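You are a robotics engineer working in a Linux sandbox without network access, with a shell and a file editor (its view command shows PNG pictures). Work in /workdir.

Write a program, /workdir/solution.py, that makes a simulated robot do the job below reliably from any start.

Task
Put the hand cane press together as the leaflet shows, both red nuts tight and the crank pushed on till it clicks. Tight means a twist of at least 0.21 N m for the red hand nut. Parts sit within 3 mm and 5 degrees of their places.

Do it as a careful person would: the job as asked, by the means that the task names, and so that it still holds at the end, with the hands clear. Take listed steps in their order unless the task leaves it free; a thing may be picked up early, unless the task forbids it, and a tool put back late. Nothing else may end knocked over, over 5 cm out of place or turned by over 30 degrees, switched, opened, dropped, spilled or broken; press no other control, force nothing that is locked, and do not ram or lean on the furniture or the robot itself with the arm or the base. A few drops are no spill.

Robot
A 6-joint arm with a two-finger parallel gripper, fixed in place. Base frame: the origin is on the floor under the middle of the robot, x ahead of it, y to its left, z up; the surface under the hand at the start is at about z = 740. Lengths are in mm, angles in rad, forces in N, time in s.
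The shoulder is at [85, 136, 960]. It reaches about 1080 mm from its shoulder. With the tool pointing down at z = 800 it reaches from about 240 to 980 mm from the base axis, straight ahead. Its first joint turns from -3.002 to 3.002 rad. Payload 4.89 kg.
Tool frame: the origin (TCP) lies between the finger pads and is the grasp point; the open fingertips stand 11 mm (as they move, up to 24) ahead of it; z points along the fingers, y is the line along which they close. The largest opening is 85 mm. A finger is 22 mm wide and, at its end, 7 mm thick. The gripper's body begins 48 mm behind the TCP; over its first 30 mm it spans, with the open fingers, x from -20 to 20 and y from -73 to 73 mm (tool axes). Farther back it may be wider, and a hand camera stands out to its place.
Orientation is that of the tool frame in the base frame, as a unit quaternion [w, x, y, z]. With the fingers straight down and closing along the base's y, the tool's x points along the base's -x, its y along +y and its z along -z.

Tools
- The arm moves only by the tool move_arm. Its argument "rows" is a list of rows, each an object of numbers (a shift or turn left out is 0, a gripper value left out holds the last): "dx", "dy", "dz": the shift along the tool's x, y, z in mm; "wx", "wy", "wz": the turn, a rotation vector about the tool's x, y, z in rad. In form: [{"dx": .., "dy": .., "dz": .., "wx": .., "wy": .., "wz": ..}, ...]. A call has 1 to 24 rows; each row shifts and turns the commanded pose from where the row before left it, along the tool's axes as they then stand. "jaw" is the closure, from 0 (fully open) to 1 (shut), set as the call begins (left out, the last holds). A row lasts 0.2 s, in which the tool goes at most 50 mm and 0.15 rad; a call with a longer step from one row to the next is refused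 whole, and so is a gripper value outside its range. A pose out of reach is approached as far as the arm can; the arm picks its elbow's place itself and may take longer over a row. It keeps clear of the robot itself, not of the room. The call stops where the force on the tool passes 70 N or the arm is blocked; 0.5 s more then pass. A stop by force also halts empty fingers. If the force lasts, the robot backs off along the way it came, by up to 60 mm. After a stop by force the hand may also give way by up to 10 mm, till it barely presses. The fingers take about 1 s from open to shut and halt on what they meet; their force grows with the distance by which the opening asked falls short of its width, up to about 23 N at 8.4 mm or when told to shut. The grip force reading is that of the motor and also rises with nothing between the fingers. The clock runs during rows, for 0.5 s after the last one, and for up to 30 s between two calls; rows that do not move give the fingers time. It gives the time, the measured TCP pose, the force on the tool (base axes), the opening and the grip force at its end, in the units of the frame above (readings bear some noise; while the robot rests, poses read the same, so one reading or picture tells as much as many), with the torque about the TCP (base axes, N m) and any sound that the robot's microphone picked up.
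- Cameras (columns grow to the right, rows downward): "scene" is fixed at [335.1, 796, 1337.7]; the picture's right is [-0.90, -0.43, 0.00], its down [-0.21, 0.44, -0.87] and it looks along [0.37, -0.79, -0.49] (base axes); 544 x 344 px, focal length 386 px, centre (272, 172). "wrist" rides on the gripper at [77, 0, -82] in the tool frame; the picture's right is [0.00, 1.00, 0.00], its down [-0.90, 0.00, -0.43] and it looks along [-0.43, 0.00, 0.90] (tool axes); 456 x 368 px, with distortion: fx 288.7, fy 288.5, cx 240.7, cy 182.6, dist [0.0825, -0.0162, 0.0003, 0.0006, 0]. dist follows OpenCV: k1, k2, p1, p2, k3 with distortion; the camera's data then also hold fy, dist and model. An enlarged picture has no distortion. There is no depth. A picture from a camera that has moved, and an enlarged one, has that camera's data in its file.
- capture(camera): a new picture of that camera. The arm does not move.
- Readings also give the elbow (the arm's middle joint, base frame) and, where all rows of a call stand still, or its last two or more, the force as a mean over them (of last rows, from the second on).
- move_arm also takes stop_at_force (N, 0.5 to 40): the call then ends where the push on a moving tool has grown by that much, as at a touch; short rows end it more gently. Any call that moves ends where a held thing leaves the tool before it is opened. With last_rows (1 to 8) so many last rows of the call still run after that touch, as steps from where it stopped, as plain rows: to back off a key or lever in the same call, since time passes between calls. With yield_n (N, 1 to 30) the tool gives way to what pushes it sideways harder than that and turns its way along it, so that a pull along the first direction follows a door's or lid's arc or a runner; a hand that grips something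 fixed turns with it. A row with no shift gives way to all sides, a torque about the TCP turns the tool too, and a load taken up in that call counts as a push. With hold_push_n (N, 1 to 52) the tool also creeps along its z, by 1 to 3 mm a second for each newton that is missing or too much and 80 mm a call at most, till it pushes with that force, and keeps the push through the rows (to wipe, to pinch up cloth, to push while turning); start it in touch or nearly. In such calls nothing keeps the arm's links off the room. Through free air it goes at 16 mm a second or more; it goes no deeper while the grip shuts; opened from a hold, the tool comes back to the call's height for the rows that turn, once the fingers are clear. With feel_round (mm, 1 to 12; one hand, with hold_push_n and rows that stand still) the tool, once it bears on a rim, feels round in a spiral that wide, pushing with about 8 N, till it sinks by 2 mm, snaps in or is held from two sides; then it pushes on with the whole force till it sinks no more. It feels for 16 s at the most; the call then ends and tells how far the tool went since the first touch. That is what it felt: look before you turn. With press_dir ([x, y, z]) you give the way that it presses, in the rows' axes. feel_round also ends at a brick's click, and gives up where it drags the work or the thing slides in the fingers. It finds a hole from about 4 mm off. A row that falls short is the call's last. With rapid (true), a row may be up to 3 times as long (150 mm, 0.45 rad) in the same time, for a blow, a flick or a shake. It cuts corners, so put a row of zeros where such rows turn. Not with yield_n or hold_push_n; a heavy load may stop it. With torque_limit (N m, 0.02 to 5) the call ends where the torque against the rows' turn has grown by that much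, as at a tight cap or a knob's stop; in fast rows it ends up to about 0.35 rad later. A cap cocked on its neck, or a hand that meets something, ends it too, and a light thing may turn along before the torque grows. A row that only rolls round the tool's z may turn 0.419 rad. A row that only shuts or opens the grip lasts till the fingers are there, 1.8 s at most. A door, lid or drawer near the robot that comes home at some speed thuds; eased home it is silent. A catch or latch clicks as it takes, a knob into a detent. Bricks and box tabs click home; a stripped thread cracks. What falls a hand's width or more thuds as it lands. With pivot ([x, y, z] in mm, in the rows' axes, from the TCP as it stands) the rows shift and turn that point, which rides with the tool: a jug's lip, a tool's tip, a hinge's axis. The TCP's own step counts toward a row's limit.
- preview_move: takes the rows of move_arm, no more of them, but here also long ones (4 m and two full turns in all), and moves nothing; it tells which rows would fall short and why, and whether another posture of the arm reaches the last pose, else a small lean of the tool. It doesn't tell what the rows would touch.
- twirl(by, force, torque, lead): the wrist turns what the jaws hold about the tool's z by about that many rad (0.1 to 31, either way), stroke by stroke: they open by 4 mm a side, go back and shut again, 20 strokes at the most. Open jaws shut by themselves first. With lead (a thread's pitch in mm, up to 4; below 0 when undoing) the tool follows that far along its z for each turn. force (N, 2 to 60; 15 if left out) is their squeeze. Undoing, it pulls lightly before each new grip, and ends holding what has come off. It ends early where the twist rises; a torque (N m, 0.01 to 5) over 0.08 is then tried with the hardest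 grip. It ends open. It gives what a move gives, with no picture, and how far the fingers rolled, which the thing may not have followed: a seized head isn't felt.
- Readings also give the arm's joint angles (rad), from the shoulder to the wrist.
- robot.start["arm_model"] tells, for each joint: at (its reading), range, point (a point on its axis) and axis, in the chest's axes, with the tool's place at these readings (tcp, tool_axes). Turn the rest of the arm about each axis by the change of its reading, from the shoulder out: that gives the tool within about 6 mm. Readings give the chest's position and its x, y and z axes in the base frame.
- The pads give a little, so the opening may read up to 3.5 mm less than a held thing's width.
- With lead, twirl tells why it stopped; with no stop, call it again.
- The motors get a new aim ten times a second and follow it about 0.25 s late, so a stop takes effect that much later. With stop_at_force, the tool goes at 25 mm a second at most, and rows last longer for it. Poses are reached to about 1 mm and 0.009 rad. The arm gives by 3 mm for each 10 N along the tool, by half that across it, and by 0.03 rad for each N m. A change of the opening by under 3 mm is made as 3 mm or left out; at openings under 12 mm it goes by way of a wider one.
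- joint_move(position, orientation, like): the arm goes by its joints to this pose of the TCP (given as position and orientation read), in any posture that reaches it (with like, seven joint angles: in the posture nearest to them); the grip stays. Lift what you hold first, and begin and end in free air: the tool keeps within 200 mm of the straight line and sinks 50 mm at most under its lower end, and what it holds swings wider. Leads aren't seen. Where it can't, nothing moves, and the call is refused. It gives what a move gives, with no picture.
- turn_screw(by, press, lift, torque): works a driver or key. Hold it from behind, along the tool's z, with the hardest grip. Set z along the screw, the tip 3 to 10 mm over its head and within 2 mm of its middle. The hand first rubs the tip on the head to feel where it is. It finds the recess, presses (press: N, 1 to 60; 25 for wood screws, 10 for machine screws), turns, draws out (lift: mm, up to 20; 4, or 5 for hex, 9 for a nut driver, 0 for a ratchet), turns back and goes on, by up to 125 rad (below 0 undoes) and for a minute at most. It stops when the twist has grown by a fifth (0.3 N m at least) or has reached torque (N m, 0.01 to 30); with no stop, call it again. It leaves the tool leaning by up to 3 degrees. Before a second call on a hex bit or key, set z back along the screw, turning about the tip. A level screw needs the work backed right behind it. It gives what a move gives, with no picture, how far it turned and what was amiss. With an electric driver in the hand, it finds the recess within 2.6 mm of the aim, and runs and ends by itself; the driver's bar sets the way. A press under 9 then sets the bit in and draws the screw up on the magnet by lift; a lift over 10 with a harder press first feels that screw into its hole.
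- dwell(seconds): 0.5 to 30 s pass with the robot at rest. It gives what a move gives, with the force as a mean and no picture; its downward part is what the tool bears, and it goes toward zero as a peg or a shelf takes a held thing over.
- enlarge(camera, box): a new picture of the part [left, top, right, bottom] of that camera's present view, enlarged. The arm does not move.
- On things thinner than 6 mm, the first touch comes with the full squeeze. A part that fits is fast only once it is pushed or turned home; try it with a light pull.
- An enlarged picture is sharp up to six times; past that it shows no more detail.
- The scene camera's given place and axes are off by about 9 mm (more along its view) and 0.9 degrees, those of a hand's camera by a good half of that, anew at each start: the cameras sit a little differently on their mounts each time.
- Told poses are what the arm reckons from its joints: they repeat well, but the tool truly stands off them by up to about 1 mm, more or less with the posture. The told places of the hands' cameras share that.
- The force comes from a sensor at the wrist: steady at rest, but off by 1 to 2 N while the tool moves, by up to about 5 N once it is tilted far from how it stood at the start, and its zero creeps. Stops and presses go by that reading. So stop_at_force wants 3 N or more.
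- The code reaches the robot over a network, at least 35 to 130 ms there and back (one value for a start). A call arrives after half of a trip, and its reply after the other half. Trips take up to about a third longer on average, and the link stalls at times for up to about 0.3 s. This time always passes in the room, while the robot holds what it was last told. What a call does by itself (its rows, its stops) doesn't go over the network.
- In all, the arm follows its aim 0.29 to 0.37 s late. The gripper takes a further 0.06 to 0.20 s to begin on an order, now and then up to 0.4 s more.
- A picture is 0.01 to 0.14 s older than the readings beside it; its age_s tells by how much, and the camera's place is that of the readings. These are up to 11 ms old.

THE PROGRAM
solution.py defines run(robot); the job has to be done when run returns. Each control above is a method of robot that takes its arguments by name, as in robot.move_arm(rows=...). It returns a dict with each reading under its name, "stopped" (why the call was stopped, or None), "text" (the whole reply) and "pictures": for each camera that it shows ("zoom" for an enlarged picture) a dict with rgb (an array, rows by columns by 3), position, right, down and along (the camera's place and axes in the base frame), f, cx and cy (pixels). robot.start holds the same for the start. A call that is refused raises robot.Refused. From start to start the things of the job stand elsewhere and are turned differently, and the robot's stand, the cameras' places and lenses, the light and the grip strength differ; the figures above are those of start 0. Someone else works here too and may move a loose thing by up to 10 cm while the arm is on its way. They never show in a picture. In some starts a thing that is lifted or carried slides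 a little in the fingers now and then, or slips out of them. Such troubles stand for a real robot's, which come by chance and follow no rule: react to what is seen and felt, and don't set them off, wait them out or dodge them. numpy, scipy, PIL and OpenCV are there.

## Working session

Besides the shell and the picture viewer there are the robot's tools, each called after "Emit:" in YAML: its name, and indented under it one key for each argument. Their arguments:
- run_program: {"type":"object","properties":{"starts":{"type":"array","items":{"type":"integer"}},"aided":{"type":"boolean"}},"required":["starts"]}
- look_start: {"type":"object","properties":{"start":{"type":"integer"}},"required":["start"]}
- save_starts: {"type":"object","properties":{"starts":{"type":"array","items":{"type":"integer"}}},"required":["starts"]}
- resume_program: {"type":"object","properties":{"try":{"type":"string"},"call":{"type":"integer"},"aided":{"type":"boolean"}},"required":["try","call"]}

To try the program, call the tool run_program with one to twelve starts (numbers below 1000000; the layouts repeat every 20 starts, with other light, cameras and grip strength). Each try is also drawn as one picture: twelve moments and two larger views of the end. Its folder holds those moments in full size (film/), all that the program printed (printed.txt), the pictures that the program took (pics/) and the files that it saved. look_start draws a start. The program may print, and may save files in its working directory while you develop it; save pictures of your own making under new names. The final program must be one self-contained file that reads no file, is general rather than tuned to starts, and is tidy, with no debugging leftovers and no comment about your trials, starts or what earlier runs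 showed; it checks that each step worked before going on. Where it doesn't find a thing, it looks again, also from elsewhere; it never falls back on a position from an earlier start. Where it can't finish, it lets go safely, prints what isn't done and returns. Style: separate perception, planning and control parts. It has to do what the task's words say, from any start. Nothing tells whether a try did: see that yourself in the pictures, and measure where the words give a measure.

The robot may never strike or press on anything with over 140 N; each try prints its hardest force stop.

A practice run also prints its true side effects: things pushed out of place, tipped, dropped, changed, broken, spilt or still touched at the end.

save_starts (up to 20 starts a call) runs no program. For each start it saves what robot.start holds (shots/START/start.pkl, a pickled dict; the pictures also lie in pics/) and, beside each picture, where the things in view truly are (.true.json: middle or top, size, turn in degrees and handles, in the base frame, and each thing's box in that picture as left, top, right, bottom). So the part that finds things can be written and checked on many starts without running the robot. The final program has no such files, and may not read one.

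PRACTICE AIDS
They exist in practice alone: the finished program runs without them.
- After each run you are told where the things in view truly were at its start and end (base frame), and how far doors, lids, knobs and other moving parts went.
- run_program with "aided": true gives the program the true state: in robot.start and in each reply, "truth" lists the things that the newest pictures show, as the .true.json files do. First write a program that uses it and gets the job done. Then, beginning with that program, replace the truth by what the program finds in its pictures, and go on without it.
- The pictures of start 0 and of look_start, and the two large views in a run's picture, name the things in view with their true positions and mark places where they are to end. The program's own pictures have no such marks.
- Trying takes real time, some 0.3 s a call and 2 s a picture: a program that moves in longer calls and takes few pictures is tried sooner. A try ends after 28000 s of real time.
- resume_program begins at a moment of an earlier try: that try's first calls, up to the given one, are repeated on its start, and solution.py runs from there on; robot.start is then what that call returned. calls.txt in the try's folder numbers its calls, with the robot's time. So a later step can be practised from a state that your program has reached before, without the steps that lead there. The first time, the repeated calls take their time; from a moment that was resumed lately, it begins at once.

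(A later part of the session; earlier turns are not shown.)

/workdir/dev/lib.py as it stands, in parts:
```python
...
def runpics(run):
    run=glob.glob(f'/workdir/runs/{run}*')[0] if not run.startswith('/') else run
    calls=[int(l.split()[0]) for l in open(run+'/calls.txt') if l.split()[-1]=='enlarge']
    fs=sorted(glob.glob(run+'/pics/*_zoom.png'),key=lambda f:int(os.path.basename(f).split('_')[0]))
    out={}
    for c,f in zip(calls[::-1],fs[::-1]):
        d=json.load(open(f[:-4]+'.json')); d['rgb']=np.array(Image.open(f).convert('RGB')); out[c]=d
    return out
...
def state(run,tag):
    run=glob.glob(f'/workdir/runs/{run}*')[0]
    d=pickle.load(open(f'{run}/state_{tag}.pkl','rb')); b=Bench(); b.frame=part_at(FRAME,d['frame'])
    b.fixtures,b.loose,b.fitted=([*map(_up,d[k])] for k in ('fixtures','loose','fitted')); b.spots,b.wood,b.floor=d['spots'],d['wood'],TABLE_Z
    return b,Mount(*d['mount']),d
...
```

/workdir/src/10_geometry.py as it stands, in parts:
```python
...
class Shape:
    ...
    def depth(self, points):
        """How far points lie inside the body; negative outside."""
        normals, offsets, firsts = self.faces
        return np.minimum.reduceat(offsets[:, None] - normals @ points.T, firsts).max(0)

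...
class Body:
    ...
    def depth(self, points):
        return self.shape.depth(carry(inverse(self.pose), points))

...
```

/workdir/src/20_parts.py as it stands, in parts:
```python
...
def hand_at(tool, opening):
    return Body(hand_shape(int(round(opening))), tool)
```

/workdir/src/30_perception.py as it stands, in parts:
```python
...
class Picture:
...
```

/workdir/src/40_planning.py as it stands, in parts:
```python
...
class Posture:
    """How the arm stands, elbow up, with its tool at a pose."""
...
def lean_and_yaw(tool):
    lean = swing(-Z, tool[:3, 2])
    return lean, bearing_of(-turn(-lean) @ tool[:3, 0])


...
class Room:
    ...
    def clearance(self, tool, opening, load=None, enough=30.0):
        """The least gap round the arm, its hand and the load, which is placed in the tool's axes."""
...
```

Emit:
run_program:
  starts: [151,123,128,135,118,119,121,122,127,134,140,146]

```text
start 151: the program ran to its end; ended at 1386 s after 462 calls; force stops 0; side effects: none; picture: runs/021_start151/film.png
truly, at the start (base frame, mm): juice pan middle [646.0, 288.0, 753.0], turned 93.0 degrees; juice sieve middle [806.0, 215.0, 758.0], turned -62.0 degrees; long-shaft roller middle [867.0, 436.0, 780.0], turned 45.0 degrees; short-shaft roller middle [816.0, 368.0, 780.0], turned 45.0 degrees; bronze bearing middle [305.0, 740.0, 765.0], turned 44.0 degrees; nylon bearing middle [319.0, 826.0, 760.0], turned -74.0 degrees; bronze bearing middle [494.0, 589.0, 765.0], turned 89.0 degrees; nylon bearing middle [599.0, 710.0, 760.0], turned -47.0 degrees; top bridge middle [420.0, 806.0, 752.0], turned 35.0 degrees; feed guard middle [258.0, 672.0, 789.0], turned 154.0 degrees; red hand nut middle [649.0, 647.0, 750.0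], turned -68.0 degrees; red hand nut middle [923.0, 477.0, 750.0], turned 107.0 degrees; hand crank middle [384.0, 607.0, 752.0], turned 62.0 degrees; cane press leaflet middle [296.0, 317.0, 873.0], turned 136.0 degrees; roller cradle middle [841.0, 403.0, 760.0], turned 135.0 degrees
truly, at the end (base frame, mm): juice pan middle [569.0, 506.0, 763.0], turned -45.0 degrees; juice sieve middle [571.0, 506.0, 772.0], turned -45.0 degrees; long-shaft roller middle [565.0, 510.0, 817.0], turned -135.0 degrees; short-shaft roller middle [574.0, 500.0, 867.0], turned 45.0 degrees; nylon bearing middle [614.0, 461.0, 888.0], turned -45.0 degrees; bronze bearing middle [525.0, 550.0, 843.0], turned 135.0 degrees; nylon bearing middle [526.0, 550.0, 888.0], turned -45.0 degrees; top bridge middle [569.0, 505.0, 920.0], turned -45.0 degrees; feed guard middle [597.0, 534.0, 843.0], turned 135.0 degrees; red hand nut middle [595.0, 443.0, 926.0], turned -93.0 degrees; red hand nut middle [544.0, 568.0, 926.0], turned 134.0 degrees; hand crank middle [485.0, 590.0, 789.0], turned 45.0 degrees; guard stand middle [258.0, 672.0, 753.0], turned 154.0 degrees; cane press leaflet middle [292.0, 313.0, 873.0], turned 135.0 degrees
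The press is together: both nuts are tight and the crank has clicked on.

start 123: the program ran to its end; ended at 1491 s after 437 calls; force stops 0; side effects: none; picture: runs/021_start123/film.png
truly, at the start (base frame, mm): juice pan middle [776.0, 233.0, 753.0], turned -123.0 degrees; juice sieve middle [851.0, 417.0, 758.0], turned 73.0 degrees; long-shaft roller middle [541.0, 376.0, 780.0], turned -165.0 degrees; short-shaft roller middle [619.0, 410.0, 780.0], turned -165.0 degrees; bronze bearing middle [592.0, 136.0, 765.0], turned 139.0 degrees; nylon bearing middle [618.0, -254.0, 760.0], turned -152.0 degrees; bronze bearing middle [474.0, -12.0, 765.0], turned -16.0 degrees; nylon bearing middle [536.0, 144.0, 760.0], turned 6.0 degrees; top bridge middle [566.0, -101.0, 752.0], turned 77.0 degrees; feed guard middle [830.0, -245.0, 789.0], turned -93.0 degrees; red hand nut middle [563.0, 71.0, 750.0], turned -124.0 degrees; red hand nut middle [706.0, -46.0, 750.0], turned 143.0 degrees; hand crank middle [810.0, -120.0, 752.0], turned -142.0 degrees
truly, at the end (base frame, mm): juice pan middle [691.0, 94.0, 763.0], turned -90.0 degrees; juice sieve middle [690.0, 95.0, 772.0], turned 90.0 degrees; long-shaft roller middle [690.0, 89.0, 817.0], turned 0.0 degrees; short-shaft roller middle [690.0, 102.0, 867.0], turned 180.0 degrees; bronze bearing middle [690.0, 157.0, 843.0], turned 90.0 degrees; nylon bearing middle [690.0, 157.0, 888.0], turned -90.0 degrees; bronze bearing middle [690.0, 33.0, 843.0], turned -90.0 degrees; nylon bearing middle [690.0, 33.0, 888.0], turned 90.0 degrees; top bridge middle [689.0, 95.0, 920.0], turned 90.0 degrees; feed guard middle [650.0, 96.0, 843.0], turned -90.0 degrees; red hand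 nut middle [716.0, 157.0, 926.0], turned -98.0 degrees; red hand nut middle [664.0, 33.0, 926.0], turned 97.0 degrees; hand crank middle [690.0, -24.0, 789.0], turned 180.0 degrees; guard stand middle [830.0, -245.0, 753.0], turned -93.0 degrees; cane press leaflet middle [974.0, 81.0, 873.0], turned -88.0 degrees
solution.py:769: RuntimeWarning: divide by zero encountered in divide
  row += cv2.remap(flow, u / depth, v / depth, cv2.INTER_NEAREST).reshape(len(row), -1) @ doubled.ravel()
The press is together: both nuts are tight and the crank has clicked on.

start 128: the program ran to its end; ended at 486 s after 232 calls; force stops 0; side effects: none; picture: runs/021_start128/film.png
truly, at the start (base frame, mm): juice pan middle [855.0, 157.0, 753.0], turned -86.0 degrees; juice sieve middle [876.0, 326.0, 758.0], turned 21.0 degrees; long-shaft roller middle [655.0, 202.0, 780.0], turned -179.0 degrees; short-shaft roller middle [738.0, 216.0, 780.0], turned -179.0 degrees; bronze bearing middle [584.0, 17.0, 765.0], turned 77.0 degrees; nylon bearing middle [661.0, 25.0, 760.0], turned -48.0 degrees; bronze bearing middle [628.0, -404.0, 765.0], turned -52.0 degrees; nylon bearing middle [841.0, -454.0, 760.0], turned 111.0 degrees; top bridge middle [725.0, -402.0, 752.0], turned -95.0 degrees; feed guard middle [977.0, -371.0, 789.0], turned -98.0 degrees; red hand nut middle [754.0, -182.0, 750.0], turned -96.0 degrees; red hand nut middle [621.0, -41.0, 750.0], turned -96.0 degrees; hand crank middle [891.0, -239.0, 752.0], turned -163.0 degrees
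truly, at the end (base frame, mm): juice pan middle [790.0, -56.0, 763.0], turned -90.0 degrees; juice sieve middle [791.0, -55.0, 772.0], turned 90.0 degrees; long-shaft roller middle [790.0, -60.0, 817.0], turned 180.0 degrees; short-shaft roller middle [738.0, 216.0, 780.0], turned -179.0 degrees; bronze bearing middle [619.0, 72.0, 752.0], turned -21.0 degrees; nylon bearing middle [661.0, 25.0, 760.0], turned -48.0 degrees; bronze bearing middle [790.0, 7.0, 843.0], turned -90.0 degrees; nylon bearing middle [841.0, -454.0, 760.0], turned 111.0 degrees; top bridge middle [725.0, -402.0, 752.0], turned -95.0 degrees; feed guard middle [977.0, -371.0, 789.0], turned -98.0 degrees; red hand nut middle [754.0, -182.0, 750.0], turned -96.0 degrees; red hand nut middle [621.0, -41.0, 750.0], turned -96.0 degrees; hand crank middle [891.0, -239.0, 752.0], turned -163.0 degrees
Stopped because the hand can't take the bronze bearing. Not fitted: bronze bearing, short-shaft roller, nylon bearing, nylon bearing, feed guard, top bridge, red hand nut, red hand nut, hand crank.

start 135: the program ran to its end; ended at 1363 s after 462 calls; force stops 0; side effects: none; picture: runs/021_start135/film.png
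truly, at the start (base frame, mm): juice pan middle [983.0, 463.0, 753.0], turned -154.0 degrees; juice sieve middle [988.0, 114.0, 758.0], turned -176.0 degrees; long-shaft roller middle [683.0, 297.0, 780.0], turned 178.0 degrees; short-shaft roller middle [768.0, 306.0, 780.0], turned 178.0 degrees; bronze bearing middle [653.0, -6.0, 765.0], turned -66.0 degrees; nylon bearing middle [832.0, -127.0, 760.0], turned -120.0 degrees; bronze bearing middle [715.0, -93.0, 765.0], turned -104.0 degrees; nylon bearing middle [734.0, 73.0, 760.0], turned -171.0 degrees; top bridge middle [733.0, -265.0, 752.0], turned 25.0 degrees; feed guard middle [941.0, -232.0, 789.0], turned -74.0 degrees; red hand nut middle [679.0, 112.0, 750.0], turned -139.0 degrees; red hand nut middle [820.0, -36.0, 750.0], turned 142.0 degrees; hand crank middle [959.0, -106.0, 752.0], turned -148.0 degrees; roller cradle middle [725.0, 301.0, 760.0], turned -92.0 degrees
truly, at the end (base frame, mm): juice pan middle [841.0, 95.0, 763.0], turned 90.0 degrees; juice sieve middle [841.0, 94.0, 772.0], turned -90.0 degrees; long-shaft roller middle [840.0, 88.0, 817.0], turned 0.0 degrees; short-shaft roller middle [840.0, 103.0, 867.0], turned -180.0 degrees; nylon bearing middle [840.0, 33.0, 888.0], turned -90.0 degrees; bronze bearing middle [840.0, 33.0, 843.0], turned -90.0 degrees; nylon bearing middle [840.0, 157.0, 888.0], turned -90.0 degrees; top bridge middle [840.0, 94.0, 920.0], turned 90.0 degrees; feed guard middle [800.0, 94.0, 843.0], turned -90.0 degrees; red hand nut middle [866.0, 157.0, 926.0], turned -120.0 degrees; red hand nut middle [814.0, 33.0, 926.0], turned 158.0 degrees; hand crank middle [841.0, -25.0, 789.0], turned 180.0 degrees; guard stand middle [941.0,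 -232.0, 753.0], turned -74.0 degrees; cane press leaflet middle [1152.0, 39.0, 873.0], turned -89.0 degrees
The press is together: both nuts are tight and the crank has clicked on.

start 118: the program ran to its end; ended at 1325 s after 469 calls; force stops 0; side effects: none; picture: runs/021_start118/film.png
truly, at the start (base frame, mm): juice pan middle [563.0, -388.0, 753.0], turned 62.0 degrees; juice sieve middle [642.0, -581.0, 758.0], turned -165.0 degrees; long-shaft roller middle [847.0, -375.0, 780.0], turned 9.0 degrees; short-shaft roller middle [766.0, -401.0, 780.0], turned 9.0 degrees; bronze bearing middle [842.0, -112.0, 765.0], turned 49.0 degrees; nylon bearing middle [688.0, 107.0, 760.0], turned -63.0 degrees; bronze bearing middle [584.0, -160.0, 765.0], turned -146.0 degrees; nylon bearing middle [873.0, 112.0, 760.0], turned -35.0 degrees; top bridge middle [784.0, 7.0, 752.0], turned -100.0 degrees; feed guard middle [609.0, 105.0, 789.0], turned 112.0 degrees; red hand nut middle [915.0, -178.0, 750.0], turned -132.0 degrees; red hand nut middle [602.0, -258.0, 750.0], turned -76.0 degrees; hand crank middle [662.0, -45.0, 752.0], turned 62.0 degrees
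truly, at the end (base frame, mm): juice pan middle [710.0, -195.0, 763.0], turned -90.0 degrees; juice sieve middle [710.0, -195.0, 772.0], turned -90.0 degrees; long-shaft roller middle [710.0, -189.0, 817.0], turned -180.0 degrees; short-shaft roller middle [710.0, -202.0, 867.0], turned 0.0 degrees; nylon bearing middle [710.0, -132.0, 888.0], turned -90.0 degrees; bronze bearing middle [710.0, -132.0, 843.0], turned -90.0 degrees; nylon bearing middle [711.0, -257.0, 888.0], turned -90.0 degrees; top bridge middle [710.0, -194.0, 920.0], turned -90.0 degrees; feed guard middle [750.0, -195.0, 843.0], turned 90.0 degrees; red hand nut middle [684.0, -257.0, 926.0], turned -114.0 degrees; red hand nut middle [736.0, -133.0, 926.0], turned -130.0 degrees; hand crank middle [710.0, -75.0, 789.0], turned 0.0 degrees; guard stand middle [609.0, 105.0, 753.0], turned 112.0 degrees; cane press leaflet middle [436.0, -62.0, 873.0], turned 90.0 degrees
The press is together: both nuts are tight and the crank has clicked on.

start 119: the program ran to its end; ended at 1304 s after 436 calls; force stops 0; side effects: none; picture: runs/021_start119/film.png
truly, at the start (base frame, mm): juice pan middle [843.0, 289.0, 753.0], turned 5.0 degrees; juice sieve middle [825.0, 469.0, 758.0], turned -71.0 degrees; long-shaft roller middle [574.0, 332.0, 780.0], turned 169.0 degrees; short-shaft roller middle [659.0, 329.0, 780.0], turned 169.0 degrees; bronze bearing middle [560.0, 59.0, 765.0], turned -156.0 degrees; nylon bearing middle [535.0, -57.0, 760.0], turned -20.0 degrees; bronze bearing middle [764.0, -272.0, 765.0], turned -25.0 degrees; nylon bearing middle [938.0, -183.0, 760.0], turned -37.0 degrees; top bridge middle [651.0, -156.0, 752.0], turned 93.0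 degrees; feed guard middle [838.0, -205.0, 789.0], turned -88.0 degrees; red hand nut middle [621.0, 103.0, 750.0], turned 145.0 degrees; red hand nut middle [708.0, 203.0, 750.0], turned -88.0 degrees; hand crank middle [835.0, -71.0, 752.0], turned -106.0 degrees
truly, at the end (base frame, mm): juice pan middle [740.0, 95.0, 763.0], turned -90.0 degrees; juice sieve middle [740.0, 95.0, 772.0], turned -90.0 degrees; long-shaft roller middle [740.0, 89.0, 817.0], turned 0.0 degrees; short-shaft roller middle [740.0, 102.0, 867.0], turned 180.0 degrees; nylon bearing middle [740.0, 33.0, 888.0], turned -90.0 degrees; bronze bearing middle [740.0, 33.0, 843.0], turned -90.0 degrees; nylon bearing middle [740.0, 157.0, 888.0], turned -90.0 degrees; top bridge middle [739.0, 95.0, 920.0], turned 90.0 degrees; feed guard middle [700.0, 95.0, 843.0], turned -90.0 degrees; red hand nut middle [766.0, 157.0, 926.0], turned 108.0 degrees; red hand nut middle [714.0, 33.0, 926.0], turned -99.0 degrees; hand crank middle [740.0, -25.0, 789.0], turned 180.0 degrees; guard stand middle [838.0, -205.0, 753.0], turned -88.0 degrees; cane press leaflet middle [1052.0, 134.0, 873.0], turned -84.0 degrees
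The press is together: both nuts are tight and the crank has clicked on.

start 121: the program ran to its end; ended at 1282 s after 435 calls; force stops 0; side effects: none; picture: runs/021_start121/film.png
truly, at the start (base frame, mm): juice pan middle [759.0, 285.0, 753.0], turned -132.0 degrees; juice sieve middle [744.0, 528.0, 758.0], turned 19.0 degrees; long-shaft roller middle [523.0, 407.0, 780.0], turned 161.0 degrees; short-shaft roller middle [606.0, 392.0, 780.0], turned 161.0 degrees; bronze bearing middle [563.0, 121.0, 765.0], turned 55.0 degrees; nylon bearing middle [492.0, -126.0, 760.0], turned -103.0 degrees; bronze bearing middle [503.0, 14.0, 765.0], turned -38.0 degrees; nylon bearing middle [668.0, -48.0, 760.0], turned 92.0 degrees; top bridge middle [631.0, -185.0, 752.0], turned -114.0 degrees; feed guard middle [895.0, -233.0, 789.0], turned -123.0 degrees; red hand nut middle [516.0, 240.0, 750.0], turned -13.0 degrees; red hand nut middle [640.0, 254.0, 750.0], turned -135.0 degrees; hand crank middle [803.0, -78.0, 752.0], turned -145.0 degrees
truly, at the end (base frame, mm): juice pan middle [690.0, 94.0, 763.0], turned -90.0 degrees; juice sieve middle [690.0, 95.0, 772.0], turned 90.0 degrees; long-shaft roller middle [690.0, 90.0, 817.0], turned 0.0 degrees; short-shaft roller middle [691.0, 102.0, 868.0], turned 180.0 degrees; nylon bearing middle [690.0, 157.0, 888.0], turned -90.0 degrees; bronze bearing middle [690.0, 33.0, 843.0], turned -90.0 degrees; nylon bearing middle [690.0, 33.0, 888.0], turned -90.0 degrees; top bridge middle [690.0, 95.0, 920.0], turned -90.0 degrees; feed guard middle [651.0, 94.0, 843.0], turned -90.0 degrees; red hand nut middle [664.0, 33.0, 926.0], turned -61.0 degrees; red hand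 nut middle [716.0, 157.0, 926.0], turned -174.0 degrees; hand crank middle [691.0, -24.0, 789.0], turned -180.0 degrees; guard stand middle [895.0, -233.0, 753.0], turned -123.0 degrees; cane press leaflet middle [1009.0, 166.0, 873.0], turned -95.0 degrees
The press is together: both nuts are tight and the crank has clicked on.

start 122: the program ran to its end; ended at 1289 s after 424 calls; force stops 0; side effects: none; picture: runs/021_start122/film.png
truly, at the start (base frame, mm): juice pan middle [952.0, 171.0, 753.0], turned 68.0 degrees; juice sieve middle [880.0, 399.0, 758.0], turned -152.0 degrees; long-shaft roller middle [666.0, 274.0, 780.0], turned -172.0 degrees; short-shaft roller middle [747.0, 298.0, 780.0], turned -172.0 degrees; bronze bearing middle [675.0, -5.0, 765.0], turned 78.0 degrees; nylon bearing middle [695.0, -122.0, 760.0], turned 92.0 degrees; bronze bearing middle [663.0, -370.0, 765.0], turned -47.0 degrees; nylon bearing middle [639.0, -197.0, 760.0], turned 138.0 degrees; top bridge middle [793.0, -365.0, 752.0], turned 76.0 degrees; feed guard middle [969.0, -363.0, 789.0], turned -62.0 degrees; red hand nut middle [721.0, -180.0, 750.0], turned -51.0 degrees; red hand nut middle [819.0, 156.0, 750.0], turned -68.0 degrees; hand crank middle [966.0, -200.0, 752.0], turned -154.0 degrees
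truly, at the end (base frame, mm): juice pan middle [840.0, -4.0, 763.0], turned -90.0 degrees; juice sieve middle [840.0, -5.0, 772.0], turned -90.0 degrees; long-shaft roller middle [840.0, -11.0, 817.0], turned 0.0 degrees; short-shaft roller middle [840.0, 2.0, 867.0], turned 180.0 degrees; nylon bearing middle [840.0, 57.0, 888.0], turned 90.0 degrees; bronze bearing middle [840.0, -68.0, 843.0], turned -90.0 degrees; nylon bearing middle [840.0, -68.0, 888.0], turned 90.0 degrees; top bridge middle [841.0, -5.0, 920.0], turned 90.0 degrees; feed guard middle [800.0, -5.0, 843.0], turned -90.0 degrees; red hand nut middle [814.0, -67.0, 926.0], turned -93.0 degrees; red hand nut middle [866.0, 57.0, 926.0], turned -103.0 degrees; hand crank middle [840.0, -125.0, 789.0], turned 180.0 degrees; cane press leaflet middle [1162.0, 10.0, 873.0], turned -94.0 degrees
The press is together: both nuts are tight and the crank has clicked on.

start 127: the program ran to its end; ended at 1306 s after 441 calls; force stops 0; side effects: none; picture: runs/021_start127/film.png
truly, at the start (base frame, mm): juice pan middle [721.0, 181.0, 753.0], turned -92.0 degrees; juice sieve middle [869.0, 277.0, 758.0], turned -174.0 degrees; long-shaft roller middle [491.0, 216.0, 780.0], turned -155.0 degrees; short-shaft roller middle [562.0, 263.0, 780.0], turned -155.0 degrees; bronze bearing middle [609.0, 105.0, 765.0], turned -126.0 degrees; nylon bearing middle [610.0, -150.0, 760.0], turned 146.0 degrees; bronze bearing middle [532.0, -151.0, 765.0], turned 5.0 degrees; nylon bearing middle [464.0, -142.0, 760.0], turned 27.0 degrees; top bridge middle [583.0, -301.0, 752.0], turned 135.0 degrees; feed guard middle [742.0, -344.0, 789.0], turned -69.0 degrees; red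 hand nut middle [478.0, 27.0, 750.0], turned -94.0 degrees; red hand nut middle [491.0, -70.0, 750.0], turned 174.0 degrees; hand crank middle [732.0, -212.0, 752.0], turned -136.0 degrees; guard stand middle [742.0, -344.0, 753.0], turned -69.0 degrees
truly, at the end (base frame, mm): juice pan middle [640.0, -5.0, 763.0], turned -91.0 degrees; juice sieve middle [640.0, -5.0, 772.0], turned -90.0 degrees; long-shaft roller middle [640.0, -10.0, 817.0], turned 0.0 degrees; short-shaft roller middle [640.0, 2.0, 867.0], turned 180.0 degrees; bronze bearing middle [640.0, -67.0, 843.0], turned 90.0 degrees; nylon bearing middle [640.0, 57.0, 888.0], turned 90.0 degrees; nylon bearing middle [640.0, -67.0, 888.0], turned 90.0 degrees; top bridge middle [640.0, -4.0, 920.0], turned 90.0 degrees; feed guard middle [600.0, -4.0, 843.0], turned -90.0 degrees; red hand nut middle [666.0, 57.0, 926.0], turned -76.0 degrees; red hand nut middle [614.0, -67.0, 926.0], turned -176.0 degrees; hand crank middle [640.0, -124.0, 789.0], turned 180.0 degrees; cane press leaflet middle [914.0, -89.0, 873.0], turned -88.0 degrees; guard stand middle [742.0, -344.0, 753.0], turned -69.0 degrees
The press is together: both nuts are tight and the crank has clicked on.

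start 134: the program ran to its end; ended at 1443 s after 497 calls; force stops 0; side effects: none; picture: runs/021_start134/film.png
truly, at the start (base frame, mm): juice pan middle [916.0, 334.0, 753.0], turned -80.0 degrees; juice sieve middle [1008.0, 486.0, 758.0], turned -100.0 degrees; long-shaft roller middle [688.0, 416.0, 780.0], turned 172.0 degrees; short-shaft roller middle [773.0, 417.0, 780.0], turned 172.0 degrees; bronze bearing middle [964.0, 195.0, 765.0], turned 162.0 degrees; nylon bearing middle [645.0, -243.0, 760.0], turned 61.0 degrees; bronze bearing middle [640.0, -176.0, 765.0], turned -98.0 degrees; nylon bearing middle [796.0, -41.0, 760.0], turned 154.0 degrees; top bridge middle [751.0, -191.0, 752.0], turned -94.0 degrees; feed guard middle [968.0, -212.0, 789.0], turned -81.0 degrees; red hand nut middle [736.0, -56.0, 750.0], turned -5.0 degrees; red hand nut middle [679.0, 89.0, 750.0], turned 118.0 degrees; hand crank middle [906.0, -75.0, 752.0], turned -104.0 degrees
truly, at the end (base frame, mm): juice pan middle [840.0, 145.0, 763.0], turned 89.0 degrees; juice sieve middle [841.0, 145.0, 772.0], turned -90.0 degrees; long-shaft roller middle [840.0, 139.0, 817.0], turned 0.0 degrees; short-shaft roller middle [840.0, 151.0, 867.0], turned -180.0 degrees; bronze bearing middle [840.0, 83.0, 843.0], turned -90.0 degrees; nylon bearing middle [840.0, 207.0, 888.0], turned 90.0 degrees; bronze bearing middle [840.0, 207.0, 843.0], turned -90.0 degrees; nylon bearing middle [840.0, 82.0, 888.0], turned 90.0 degrees; top bridge middle [840.0, 145.0, 920.0], turned -90.0 degrees; feed guard middle [800.0, 144.0, 843.0], turned -90.0 degrees; red hand nut middle [814.0, 83.0, 926.0], turned -2.0 degrees; red hand nut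 middle [866.0, 207.0, 926.0], turned 131.0 degrees; hand crank middle [839.0, 26.0, 789.0], turned 180.0 degrees; cane press leaflet middle [1121.0, 70.0, 873.0], turned -87.0 degrees; guard stand middle [968.0, -212.0, 753.0], turned -81.0 degrees
The press is together: both nuts are tight and the crank has clicked on.

start 140: the program ran to its end; ended at 1317 s after 444 calls; force stops 0; side effects: none; picture: runs/021_start140/film.png
truly, at the start (base frame, mm): juice pan middle [879.0, 195.0, 753.0], turned -59.0 degrees; juice sieve middle [908.0, 368.0, 758.0], turned -42.0 degrees; long-shaft roller middle [641.0, 319.0, 780.0], turned 172.0 degrees; short-shaft roller middle [726.0, 319.0, 780.0], turned 172.0 degrees; bronze bearing middle [809.0, -339.0, 765.0], turned 25.0 degrees; nylon bearing middle [644.0, -9.0, 760.0], turned 1.0 degrees; bronze bearing middle [612.0, -110.0, 765.0], turned -92.0 degrees; nylon bearing middle [653.0, -394.0, 760.0], turned 71.0 degrees; top bridge middle [658.0, -303.0, 752.0], turned 180.0 degrees; feed guard middle [1018.0, -278.0, 789.0], turned -126.0 degrees; red hand nut middle [627.0, 176.0, 750.0], turned -70.0 degrees; red hand nut middle [676.0, -205.0, 750.0], turned -8.0 degrees; hand crank middle [844.0, -194.0, 752.0], turned -145.0 degrees
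truly, at the end (base frame, mm): juice pan middle [791.0, -5.0, 763.0], turned -90.0 degrees; juice sieve middle [790.0, -5.0, 772.0], turned -90.0 degrees; long-shaft roller middle [790.0, -10.0, 817.0], turned 0.0 degrees; short-shaft roller middle [790.0, 2.0, 867.0], turned 180.0 degrees; bronze bearing middle [790.0, -67.0, 843.0], turned 90.0 degrees; nylon bearing middle [790.0, 57.0, 888.0], turned -90.0 degrees; nylon bearing middle [790.0, -67.0, 888.0], turned 90.0 degrees; top bridge middle [790.0, -4.0, 920.0], turned -90.0 degrees; feed guard middle [750.0, -5.0, 843.0], turned -90.0 degrees; red hand nut middle [764.0, -67.0, 926.0], turned -142.0 degrees; red hand nut middle [816.0, 57.0, 926.0], turned 35.0 degrees; hand crank middle [790.0, -124.0, 789.0], turned 180.0 degrees; guard stand middle [1015.0, -274.0, 753.0], turned -126.0 degrees; cane press leaflet middle [1089.0, 50.0, 873.0], turned -92.0 degrees
The press is together: both nuts are tight and the crank has clicked on.

start 146: the program ran to its end; ended at 1299 s after 445 calls; force stops 0; side effects: none; picture: runs/021_start146/film.png
truly, at the start (base frame, mm): juice pan middle [882.0, 200.0, 753.0], turned -147.0 degrees; juice sieve middle [775.0, 445.0, 758.0], turned 120.0 degrees; long-shaft roller middle [656.0, 260.0, 780.0], turned 173.0 degrees; short-shaft roller middle [741.0, 262.0, 780.0], turned 173.0 degrees; bronze bearing middle [636.0, 8.0, 765.0], turned -137.0 degrees; nylon bearing middle [626.0, -255.0, 760.0], turned -39.0 degrees; bronze bearing middle [749.0, -319.0, 765.0], turned 6.0 degrees; nylon bearing middle [824.0, -286.0, 760.0], turned 179.0 degrees; top bridge middle [732.0, -179.0, 752.0], turned -78.0 degrees; feed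 guard middle [929.0, -291.0, 789.0], turned -105.0 degrees; red hand nut middle [926.0, 83.0, 750.0], turned -112.0 degrees; red hand nut middle [792.0, -56.0, 750.0], turned 37.0 degrees; hand crank middle [894.0, -153.0, 752.0], turned -131.0 degrees; roller cradle middle [698.0, 261.0, 760.0], turned -97.0 degrees
truly, at the end (base frame, mm): juice pan middle [790.0, 45.0, 763.0], turned -90.0 degrees; juice sieve middle [790.0, 45.0, 772.0], turned 90.0 degrees; long-shaft roller middle [790.0, 40.0, 817.0], turned 0.0 degrees; short-shaft roller middle [790.0, 53.0, 867.0], turned -180.0 degrees; nylon bearing middle [790.0, 107.0, 888.0], turned -90.0 degrees; bronze bearing middle [790.0, -17.0, 843.0], turned 90.0 degrees; nylon bearing middle [790.0, -17.0, 888.0], turned -91.0 degrees; top bridge middle [790.0, 45.0, 920.0], turned -91.0 degrees; feed guard middle [750.0, 45.0, 843.0], turned -90.0 degrees; red hand nut middle [816.0, 107.0, 926.0], turned -153.0 degrees; red hand nut middle [764.0, -17.0, 926.0], turned 18.0 degrees; hand crank middle [789.0, -74.0, 789.0], turned 180.0 degrees; guard stand middle [928.0, -291.0, 753.0], turned -105.0 degrees; cane press leaflet middle [1096.0, 64.0, 873.0], turned -83.0 degrees
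The press is together: both nuts are tight and the crank has clicked on.
```

```bash
cd /workdir && python3 dev/dig.py 021 | cut -c1-180 | head -150
```

```text
## 021_start118 469 1325.4 s move_arm
   nybear 270 TROUBLE the fingers didn't shut on the nylon bearing
   nybear 273 gone nylon bearing 0.05
   hacran 426 STOP stopped in row 6: the held thing left the tool; the commanded pose is now the measured one
   hacran 426 TROUBLE a move was stopped in row 6: the held thing left the tool; the commanded pose is now the measured one
   hacran 427 LOST hand crank [635.6 -54.6 803.5]
   hunts 2
## 021_start119 436 1303.8 s move_arm
   nybear 242 load 0.72 [-0.4 -0.6 3.3 | 0.2 0.0 0.1]
## 021_start121 435 1282.2 s move_arm
## 021_start122 424 1289.1 s move_arm
   renut 338 in [0.5 -0.4 8.0 | 0.1 0.1 -0.1] [0.7 -0.9 -0.1] (0.05 0.05 0.00)
## 021_start123 437 1490.7 s move_arm
   renut 384 in [-0.3 -0.3 8.0 | -0.0 -0.0 0.2] [-1.2 1.1 -0.8] (-0.17 -0.15 0.00)
## 021_start127 441 1305.7 s move_arm
## 021_start128 232 486.3 s move_arm
   jusiev 110 STOP stopped in row 7: the held thing left the tool; the commanded pose is now the measured one
   jusiev 110 TROUBLE a move was stopped in row 7: the held thing left the tool; the commanded pose is now the measured one
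   jusiev 111 LOST juice sieve [874.8 274.6 954.0]
   brbear 180 STOP stopped in row 6: the held thing left the tool; the commanded pose is now the measured one
   brbear 180 TROUBLE a move was stopped in row 6: the held thing left the tool; the commanded pose is now the measured one
   brbear 181 LOST bronze bearing [584.2 16.9 951.9]
   brbear 221 TROUBLE the hand can't take the bronze bearing
   brbear 223 TROUBLE the hand can't take the bronze bearing
   brbear 225 TROUBLE the hand can't take the bronze bearing
   brbear 227 TROUBLE the hand can't take the bronze bearing
   brbear 229 TROUBLE the hand can't take the bronze bearing
   brbear 231 TROUBLE the hand can't take the bronze bearing
   hunts 3
## 021_start134 497 1443.4 s move_arm
   jusiev 122 in [0.3 -0.8 8.9 | -0.0 0.1 -0.1] [1.0 1.4 2.1] (-0.15 0.23 -0.05)
   jusiev 124 TROUBLE the juice sieve doesn't go in
   jusiev 129 down [0.4 -0.1 0.3 | -0.2 -0.1 -0.4]
   jusiev 158 placed 0.38 (0.35 0.39) [0.9 -1.4 1.2 | -0.5 -0.8 -1.2] 1.87
   jusiev 160 placed 0.33 (0.34 0.32 0.32) [1.9 -1.4 1.3 | -0.2 -1.6 -1.1] 2.32
   jusiev 163 placed 0.37 (0.41 0.35 0.34 0.34) [2.1 -1.2 2.6 | -0.3 -2.6 -0.8] 3.05
   jusiev 163 TROUBLE the juice sieve doesn't sit in its place
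   jusiev 167 seen 0.66 [3.2 -1.1 -0.3 | -0.0 -0.1 -1.4]
   feguar 345 seen 0.97 [3.6 3.9 -0.4 | -0.0 0.0 -0.1]
   feguar 351 load 0.94 [-1.0 -0.7 3.1 | -0.2 -0.0 0.2]
## 021_start135 462 1363.5 s move_arm
   jupan 71 detour to [898.6 404.7 740.3]
   jupan 85 down [0.8 0.6 0.6 | 0.5 -0.0 0.0]
   jupan 110 in [-0.1 -0.1 2.2 | -0.1 0.0 0.2] [-1.0 1.3 -0.3] (-0.22 -0.04 0.04)
   brbear 182 load 0.66 [-0.1 -0.3 4.0 | -0.0 0.0 -0.3]
   nybear 279 load 0.81 [-0.3 -0.0 3.1 | -0.0 0.1 0.2]
   nybear 281 load 0.69 [0.2 -0.0 1.9 | 0.2 -0.3 0.0]
   feguar 308 load 0.88 [-0.8 -0.4 3.3 | -0.0 0.0 -0.5]
   feguar 311 load 0.88 [-0.7 -0.3 3.1 | -0.0 0.1 -0.4]
   tobrid 332 STOP stopped in row 19: the held thing left the tool; the commanded pose is now the measured one
   tobrid 332 SOUND heard: thud
   tobrid 332 TROUBLE a move was stopped in row 19: the held thing left the tool; the commanded pose is now the measured one
   tobrid 333 LOST top bridge [783.0 -98.3 1019.7]
   renut 409 in [-0.1 0.1 8.5 | -0.1 -0.1 0.0] [-0.4 0.4 1.6] (0.01 -0.02 0.04)
   hunts 1
## 021_start140 444 1316.6 s move_arm
   feguar 290 load 0.91 [0.8 -0.3 -3.7 | -0.1 -0.1 -0.0]
   feguar 293 load 0.93 [0.7 -0.4 -3.4 | -0.1 -0.1 0.0]
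   feguar 296 load 0.91 [0.7 -0.3 -3.4 | -0.1 -0.1 0.0]
## 021_start146 445 1299.2 s move_arm
## 021_start151 462 1385.7 s move_arm
   jusiev 111 load 0.80 [0.2 -0.0 7.7 | -2.2 0.1 -0.0]
   brbear 176 detour to [480.7 607.4 740.0]
   brbear 190 down [0.8 0.6 -1.4 | -0.0 -0.2 -0.2]
   tobrid 324 seen 0.12 [6.4 4.6 -0.0 | -0.0 0.0 -2.1]
   tobrid 324 TROUBLE the top bridge isn't where it was
   hunts 1
```

```bash
cd /workdir && grep -n "leaflet\|gripped\|^[0-9]* ==\|grasp" runs/021_start151/log.txt | cut -c1-150; sed -n '/== juice sieve/,/== long/p' runs/021_start134/log.txt | cut -c1-170; sed -n '/LOST bronze/,/can.t take/p' runs/021_start128/log.txt | cut -c1-170
```

```text
1:32 leaflet [298.4 312.2 872.0] 0.73
32:71 == juice pan
33:73 grasp Hold(centre=(60.75, 0, 18), closing=0, width=1.5, depth=8, rock=0.0, roll=0.0) 0.30 23.50
35:80 gripped 2.70 [-0.4 -0.1 0.2 | 0.1 0.1 -0.0] [0.1 -0.4 0.1] 39.20
46:97 == juice sieve
47:99 grasp Hold(centre=(52, 0, 31), closing=0, width=3, depth=5, rock=0.0, roll=0.0) 0.26 25.00
49:106 gripped 3.90 [-0.1 0.1 0.5 | 0.2 -0.1 0.3] [1.3 -0.7 0.4] 40.30
60:122 == long-shaft roller
61:124 grasp Hold(centre=(0, 6, 0), closing=0, width=47.8, depth=7, rock=0.0, roll=0.15) 0.21 69.80
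63:131 gripped 47.60 [-0.2 -0.2 0.1 | -0.0 0.3 -0.1] [1.2 -0.2 0.7] 42.70
74:147 == bronze bearing
75:149 grasp Hold(centre=(0, 0, 42), closing=1, width=23, depth=8, rock=0.0, roll=0.0) 0.00 45.00
77:155 gripped 23.00 [-0.6 -0.2 0.3 | 0.1 -0.0 0.4] [1.5 -0.7 1.4] 43.80
87:174 == bronze bearing
89:178 grasp Hold(centre=(0, 0, 42), closing=0, width=40, depth=8, rock=0.0, roll=0.0) 0.70 48.00
91:184 gripped 40.20 [-0.3 -0.3 -0.2 | -0.1 0.2 -0.1] [0.2 -1.0 1.6] 44.00
95:195 grasp Hold(centre=(0, 0, 42), closing=1, width=23, depth=8, rock=0.0, roll=0.0) 0.17 37.00
97:201 gripped 23.00 [0.4 0.1 -0.4 | -0.2 -0.1 -0.0] [1.9 -0.8 0.2] 44.10
107:217 == short-shaft roller
108:219 grasp Hold(centre=(0, 6, 0), closing=0, width=47.8, depth=11, rock=0.0, roll=0.0) 0.01 69.80
110:226 gripped 47.60 [-0.1 -0.1 -0.3 | 0.1 -0.2 0.1] [0.7 -1.2 0.5] 42.50
122:244 == nylon bearing
123:246 grasp Hold(centre=(0, 0, 34), closing=1, width=23, depth=5.5, rock=0.0, roll=0.0) 0.00 45.00
125:252 gripped 23.00 [-0.2 -0.5 0.8 | 0.3 -0.3 -0.1] [0.9 -1.0 0.5] 43.20
135:267 == nylon bearing
136:269 grasp Hold(centre=(0, 0, 34), closing=1, width=23, depth=5.5, rock=0.0, roll=0.0) 0.00 45.00
138:277 gripped 23.00 [-0.3 -0.0 -0.2 | -0.2 0.0 0.1] [0.9 -0.7 0.4] 43.80
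148:292 == feed guard
149:294 grasp Hold(centre=(0, 0, 81), closing=0, width=4, depth=5, rock=0, roll=0.0) 0.00 26
151:300 gripped 3.90 [-0.3 -0.1 -0.4 | 0.2 0.0 0.3] [1.0 0.1 0.3] 40.60
163:318 == top bridge
164:320 grasp Hold(centre=(0, 0, 18), closing=0, width=14, depth=6, rock=0.0, roll=0.0) 0.00 36.00
167:324 == top bridge
171:330 grasp Hold(centre=(0, 0, 18), closing=0, width=14, depth=6, rock=0.0, roll=0.0) 0.00 36.00
173:336 gripped 14.00 [-0.1 0.1 0.3 | -0.0 -0.1 0.1] [0.6 -1.6 0.7] 44.40
183:353 == red hand nut
184:355 grasp Hold(centre=(0, 0, 15), closing=0, width=31.7, depth=5, rock=0.0, roll=0.0) 0.00 53.70
186:362 gripped 32.00 [0.0 -0.3 -0.3 | 0.1 0.3 0.2] [1.6 -0.3 0.8] 43.50
202:389 == red hand nut
203:391 grasp Hold(centre=(0, 0, 15), closing=0, width=31.7, depth=5, rock=0.0, roll=0.0) 0.52 45.70
205:399 gripped 31.60 [0.5 0.2 0.4 | -0.0 0.3 0.5] [1.8 -0.6 0.2] 44.40
221:426 == hand crank
222:428 grasp Hold(centre=(56.0, -40, 0), closing=0, width=24, depth=7, rock=0.0, roll=0.0) 0.14 46.00
224:435 gripped 24.20 [-0.4 -0.6 -0.1 | -0.0 -0.0 0.2] [1.4 -0.2 0.6] 43.90
234:454 gripped 24.20 [-0.1 -0.2 0.5 | 0.2 -0.4 0.3] [0.9 -0.6 0.8] 43.80
101 == juice sieve
103 grasp Hold(centre=(-52, 0, 28), closing=1, width=30, depth=6, rock=0.0, roll=0.0) 1.22 52.00
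105 seen 0.87 [-0.8 0.1 0.0 | -0.0 -0.1 0.0]
109 gripped 29.90 [0.0 -0.4 -0.2 | 0.2 0.3 -0.0] [0.7 0.6 1.2] 43.90
110 lifted [0.7 0.7 -0.4] (-0.07 0.16 -0.06)
111 load 0.68 [0.2 -0.2 -0.2 | 0.1 0.2 0.0]
114 load 0.75 [0.2 -0.2 -0.1 | 0.1 0.2 0.0]
114 press 0.78 [0.6 -0.2 -0.2 | -0.0 0.0 -0.0]
117 load 0.74 [0.3 -0.2 -0.3 | 0.1 0.2 0.0]
117 press 0.65 [0.3 -0.3 0.9 | -0.0 -0.0 -0.0]
121 settled [-0.2 -0.5 26.5 | 0.3 0.3 -0.1] [0.9 1.3 0.8]
122 in [0.3 -0.8 8.9 | -0.0 0.1 -0.1] [1.0 1.4 2.1] (-0.15 0.23 -0.05)
124 TROUBLE the juice sieve doesn't go in
129 down [0.4 -0.1 0.3 | -0.2 -0.1 -0.4]
131 == juice sieve
134 grasp Hold(centre=(-52, 0, 28), closing=1, width=30, depth=6, rock=0.0, roll=0.0) 1.22 52.00
136 seen 0.87 [-0.3 0.3 -0.1 | -0.0 -0.0 0.0]
140 gripped 29.90 [-0.1 -0.3 0.7 | 0.0 -0.1 0.4] [0.9 0.6 0.8] 43.50
141 lifted [1.0 0.7 0.0] (-0.04 0.22 -0.05)
142 load 0.66 [0.3 -0.1 -0.4 | 0.2 0.2 0.1]
145 load 0.76 [0.4 -0.3 -0.3 | 0.0 0.1 0.1]
145 press 0.78 [0.4 0.0 -0.4 | -0.0 0.0 -0.0]
147 load 0.75 [0.4 -0.2 -0.5 | 0.1 0.1 0.1]
147 press 0.65 [0.4 -0.0 0.9 | -0.0 -0.0 0.0]
151 settled [0.3 -0.6 26.8 | 0.1 0.1 0.1] [0.8 0.7 0.7]
152 in [0.2 -0.7 -1.2 | -0.1 -0.3 -0.2] [1.5 0.4 1.2] (-0.07 0.30 0.00)
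158 placed 0.38 (0.35 0.39) [0.9 -1.4 1.2 | -0.5 -0.8 -1.2] 1.87
160 placed 0.33 (0.34 0.32 0.32) [1.9 -1.4 1.3 | -0.2 -1.6 -1.1] 2.32
163 placed 0.37 (0.41 0.35 0.34 0.34) [2.1 -1.2 2.6 | -0.3 -2.6 -0.8] 3.05
163 TROUBLE the juice sieve doesn't sit in its place
163 == juice sieve
165 grasp Hold(centre=(-52, 0, 31), closing=0, width=3, depth=5, rock=0.0, roll=0.0) 0.26 25.00
167 seen 0.66 [3.2 -1.1 -0.3 | -0.0 -0.1 -1.4]
171 gripped 4.00 [0.3 -0.6 -0.2 | -0.3 -0.3 -0.0] [0.2 0.3 1.4] 40.20
172 lifted [0.4 0.5 -0.7] (-0.07 0.10 0.00)
173 load 0.75 [-0.2 -0.4 0.1 | -0.3 0.0 0.3]
175 load 0.84 [-0.4 -0.5 0.4 | -0.4 0.1 -0.0]
175 press 0.68 [-0.4 -0.1 0.0 | 0.0 0.0 -0.0]
179 press 0.79 [-0.2 -0.2 0.0 | -0.0 0.0 -0.0]
183 settled [0.1 0.7 26.9 | 0.4 0.2 0.0] [0.0 0.4 -0.1]
184 in [0.8 0.2 -0.1 | -0.2 -0.1 0.0] [0.4 0.5 0.9] (-0.07 0.05 0.02)
191 placed 0.75 (0.76 0.73) [0.1 0.2 0.0 | -0.0 0.0 0.1] 0.26
191 cpu 7
191 SAVED 2
191 == long-shaft roller
181 LOST bronze bearing [584.2 16.9 951.9]
184 hunt (bronze bearing)
186 fits ((bear 0.22))
186 lead bronze 135 [598.7 79.3 770.0] None
188 fits ((bear 0.18))
188 lead bronze 660 [623.2 72.4 770.0] None
191 hunt (bronze bearing)
193 fits ((bear 0.35))
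193 lead bronze 70 [626.1 44.0 770.0] bronze bearing
193 == bronze bearing
195 grasp Hold(centre=(0, 0, 42), closing=1, width=23, depth=8, rock=0.0, roll=0.0) 0.00 45.00
197 seen 0.80 [0.0 -0.7 0.0 | 0.0 -0.0 -0.1]
201 gripped 23.20 [-0.3 -0.6 0.3 | 0.1 -0.2 -0.2] [-0.2 -0.9 0.7] 24.50
202 lifted [0.3 -0.5 -2.7] (0.06 0.04 0.00)
203 load 0.77 [0.5 -0.6 -0.7 | -0.6 -0.2 -0.1]
206 load 0.76 [0.5 -0.6 -0.8 | -0.6 -0.1 -0.2]
206 press 0.62 [-0.2 -0.0 -0.1 | -0.0 0.0 -0.1]
212 settled [-0.0 -0.3 94.9 | -0.3 0.1 0.1] [0.7 0.0 -2.0]
213 in [0.7 0.1 -1.3 | 0.3 -0.1 0.1] [0.2 -0.2 -2.2] (0.02 0.07 0.00)
219 placed 0.69 (0.69 0.68) [1.0 0.3 -1.3 | 0.3 -1.0 -0.1] 1.39
219 cpu 6
219 SAVED 4
219 == bronze bearing
221 TROUBLE the hand can't take the bronze bearing
```

```bash
cd /workdir && ls runs/021_start151/film runs/020_start131/film | head -40; cat > /tmp/t.py <<'E'
import cv2,glob,numpy as np
for run in ('021_start151','020_start131'):
    fs=sorted(glob.glob(f'/workdir/runs/{run}/film/*.png')); a=cv2.imread(fs[0],0); print(a.shape)
    h,w=a.shape; s=w/320
    box=(slice(int(112*s),int(128*s)),slice(int(195*s),int(230*s)))
    for f in fs:
        b=cv2.imread(f,0)
        if b.shape==a.shape: print(f.split('/')[-1],np.round(cv2.phaseCorrelate(a[box].astype(float),b[box].astype(float))[0],2))
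E
python3 /tmp/t.py
```

```text
runs/020_start131/film:
00_0s.png
01_36s.png
02_99s.png
03_148s.png
04_247s.png
05_356s.png
06_561s.png
07_767s.png
08_1003s.png
09_1175s.png
10_1456s.png
11_1685s.png

runs/021_start151/film:
00_0s.png
01_35s.png
02_82s.png
03_130s.png
04_191s.png
05_279s.png
06_437s.png
07_618s.png
08_811s.png
09_1025s.png
10_1226s.png
11_1386s.png
(400, 640)
00_0s.png [0. 0.]
01_35s.png [0.03 0.18]
02_82s.png [0.04 0.19]
03_130s.png [0.02 0.19]
04_191s.png [0.   0.18]
05_279s.png [0.   0.15]
06_437s.png [0.04 0.19]
07_618s.png [0.02 0.16]
08_811s.png [0.02 0.17]
09_1025s.png [0.03 0.18]
10_1226s.png [0.04 0.19]
11_1386s.png [ 0.98 -0.47]
(400, 640)
00_0s.png [0. 0.]
01_36s.png [0.09 0.08]
02_99s.png [0.18 0.08]
03_148s.png [0.15 0.08]
04_247s.png [0.18 0.16]
05_356s.png [-0.19 -0.06]
06_561s.png [-0.58 -0.02]
07_767s.png [-0.65  0.15]
08_1003s.png [-0.64  0.16]
09_1175s.png [-4.72  0.52]
10_1456s.png [-4.68  0.53]
11_1685s.png [-4.69  0.53]
```

```bash
cd /workdir && sed -n '385,462p' runs/021_start151/calls.txt | tr '\n' ';' | cut -c1-2000; echo; sed -n '/^389 ==/,$p' runs/021_start151/log.txt | cut -c1-150; cat > /tmp/t.py <<'E'
exec(open('/workdir/dev/lib.py').read())
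run='021_start151'
P=runpics(run); b,m,d=state(run,12); lf=b.fixtures[0]
for c in sorted(P):
    if c>385:
        pic=Picture(P[c],m,85); tool=pic.tool; p=Posture(tool)
        print(c,tool[:3,3].round(),np.degrees(lean_and_yaw(tool)[0]).round(),'hand',round(hand_at(tool,85).clearance(lf,200)),'links',(-lf.depth(p.links)).round().min(),'upper',(-lf.depth(p.upper_arm)).round().min())
E
python3 /tmp/t.py
```

```text
385 1028.8 s move_arm;386 1028.9 s enlarge;387 1034.5 s move_arm;388 1037.2 s move_arm;389 1037.2 s enlarge;390 1041.6 s move_arm;391 1041.7 s enlarge;392 1047.5 s move_arm;393 1053.0 s move_arm;394 1056.1 s move_arm;395 1056.2 s enlarge;396 1057.9 s move_arm;397 1059.6 s move_arm;398 1062.7 s move_arm;399 1064.2 s move_arm;400 1066.3 s move_arm;401 1066.3 s enlarge;402 1072.1 s move_arm;403 1073.2 s move_arm;404 1073.2 s enlarge;405 1075.4 s move_arm;406 1077.3 s move_arm;407 1079.2 s move_arm;408 1081.1 s move_arm;409 1083.0 s move_arm;410 1085.4 s move_arm;411 1086.7 s move_arm;412 1091.2 s move_arm;413 1157.7 s twirl;414 1159.0 s move_arm;415 1160.9 s move_arm;416 1226.4 s twirl;417 1227.7 s move_arm;418 1275.1 s twirl;419 1276.4 s move_arm;420 1289.5 s twirl;421 1291.8 s move_arm;422 1293.3 s move_arm;423 1293.3 s enlarge;424 1298.9 s move_arm;425 1300.0 s move_arm;426 1300.1 s enlarge;427 1303.6 s move_arm;428 1303.7 s enlarge;429 1309.4 s move_arm;430 1313.5 s move_arm;431 1313.6 s enlarge;432 1315.4 s move_arm;433 1317.1 s move_arm;434 1320.2 s move_arm;435 1321.7 s move_arm;436 1323.8 s move_arm;437 1323.9 s enlarge;438 1329.3 s move_arm;439 1329.4 s enlarge;440 1331.7 s move_arm;441 1336.4 s move_arm;442 1340.0 s move_arm;443 1341.2 s move_arm;444 1343.1 s move_arm;445 1345.0 s move_arm;446 1350.8 s move_arm;447 1356.3 s move_arm;448 1358.2 s move_arm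;449 1359.8 s move_arm;450 1359.9 s enlarge;451 1361.6 s move_arm;452 1363.2 s move_arm;453 1366.4 s move_arm;454 1368.0 s move_arm;455 1373.1 s move_arm;456 1374.6 s move_arm;457 1377.3 s move_arm;458 1378.8 s move_arm;459 1378.9 s enlarge;460 1382.1 s move_arm;461 1382.1 s enlarge;462 1385.7 s move_arm;

389 == red hand nut
391 grasp Hold(centre=(0, 0, 15), closing=0, width=31.7, depth=5, rock=0.0, roll=0.0) 0.52 45.70
395 seen 0.87 [0.4 -0.2 -0.2 | -0.0 -0.0 -0.2]
399 gripped 31.60 [0.5 0.2 0.4 | -0.0 0.3 0.5] [1.8 -0.6 0.2] 44.40
400 lifted [1.6 -0.6 -0.7] (0.06 0.16 0.08)
401 load 0.84 [0.5 0.1 1.0 | 0.0 -0.0 0.0]
404 load 0.81 [0.5 0.1 0.9 | 0.2 -0.0 0.1]
404 press 0.67 [-0.1 -0.1 -0.2 | -0.0 0.0 0.0]
409 settled [-0.6 -0.4 18.3 | 0.0 0.2 0.0] [1.4 0.4 -0.6]
410 in [0.2 -0.1 7.9 | 0.0 0.2 0.0] [2.2 0.9 0.2] (-0.06 0.21 0.14)
413 twirl 15.88 0.00 -2.05
416 twirl 15.71 0.00 -1.03
418 STOP the twist at the wrist rose to the torque asked for
418 twirl 6.30 0.33 -0.35
420 STOP the twist at the wrist rose to the torque asked for
420 twirl 0.00 0.33 -0.25
426 placed 0.80 (0.76 0.82) [0.1 -0.1 -0.4 | -0.2 0.1 0.1] 0.43
426 cpu 2
426 SAVED 12
426 == hand crank
428 grasp Hold(centre=(56.0, -40, 0), closing=0, width=24, depth=7, rock=0.0, roll=0.0) 0.14 46.00
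431 seen 0.74 [0.1 0.3 -0.0 | 0.0 0.0 -0.1]
435 gripped 24.20 [-0.4 -0.6 -0.1 | -0.0 -0.0 0.2] [1.4 -0.2 0.6] 43.90
436 lifted [1.4 -1.0 -1.5] (0.10 0.22 0.01)
437 load 0.76 [0.2 -0.6 0.4 | -0.1 -0.0 -0.0]
439 load 0.72 [0.2 -0.6 0.4 | -0.0 -0.0 -0.0]
439 press 0.00 [0.0 0.0 0.0 | 0.0 0.0 0.0]
440 settled [-0.2 -23.5 -0.1 | -0.1 0.0 0.3] [1.2 0.1 -0.9]
441 SOUND heard: snap
441 in [0.4 1.9 -0.9 | -0.2 -0.3 0.6] [0.0 1.6 -2.4] (-0.12 0.08 0.25)
445 clicked True
450 crank hangs 0.67 [0.4 1.0 -0.2 | -0.0 -0.4 0.4]
454 gripped 24.20 [-0.1 -0.2 0.5 | 0.2 -0.4 0.3] [0.9 -0.6 0.8] 43.80
455 rocked [-0.3 -0.8 -0.0 | 0.1 0.3 0.1] [0.2 -1.9 -2.1]
461 placed 0.64 (0.55 0.72) [0.6 -0.6 -0.3 | 0.0 -0.4 0.3] 0.92
461 cpu 3
386 [ 594.  444. 1014.] [-0.  0.  0.] hand 144 links 291.0 upper 241.0
389 [ 611.  415. 1091.] [20. 12. -0.] hand 173 links 326.0 upper 234.0
391 [ 852.  448. 1033.] [  7. -13.   0.] hand 200 links 191.0 upper 129.0
395 [889. 455. 826.] [ 16. -25.   0.] hand 200 links 135.0 upper 103.0
401 [915. 472. 808.] [ 16. -26.   0.] hand 200 links 111.0 upper 72.0
404 [541. 557. 972.] [29. -8.  0.] hand 200 links 206.0 upper 254.0
423 [ 544.  569. 1014.] [-0.  0.  0.] hand 200 links 287.0 upper 234.0
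426 [ 527.  597. 1091.] [-20. -12.   0.] hand 200 links 257.0 upper 209.0
428 [ 389.  599. 1044.] [-0. -0.  0.] hand 177 links 313.0 upper 290.0
431 [356. 600. 829.] [-0.  0.  0.] hand 71 links 185.0 upper 261.0
437 [357. 600. 803.] [ 0.  0. -0.] hand 63 links 170.0 upper 252.0
439 [424. 573. 836.] [ 0.  0. -0.] hand 94 links 192.0 upper 247.0
450 [471. 605. 841.] [-0.  0.  0.] hand 107 links 210.0 upper 222.0
459 [471. 605. 841.] [-0. -0.  0.] hand 109 links 210.0 upper 222.0
461 [457. 606. 955.] [-12. -20.   0.] hand 159 links 250.0 upper 263.0
```

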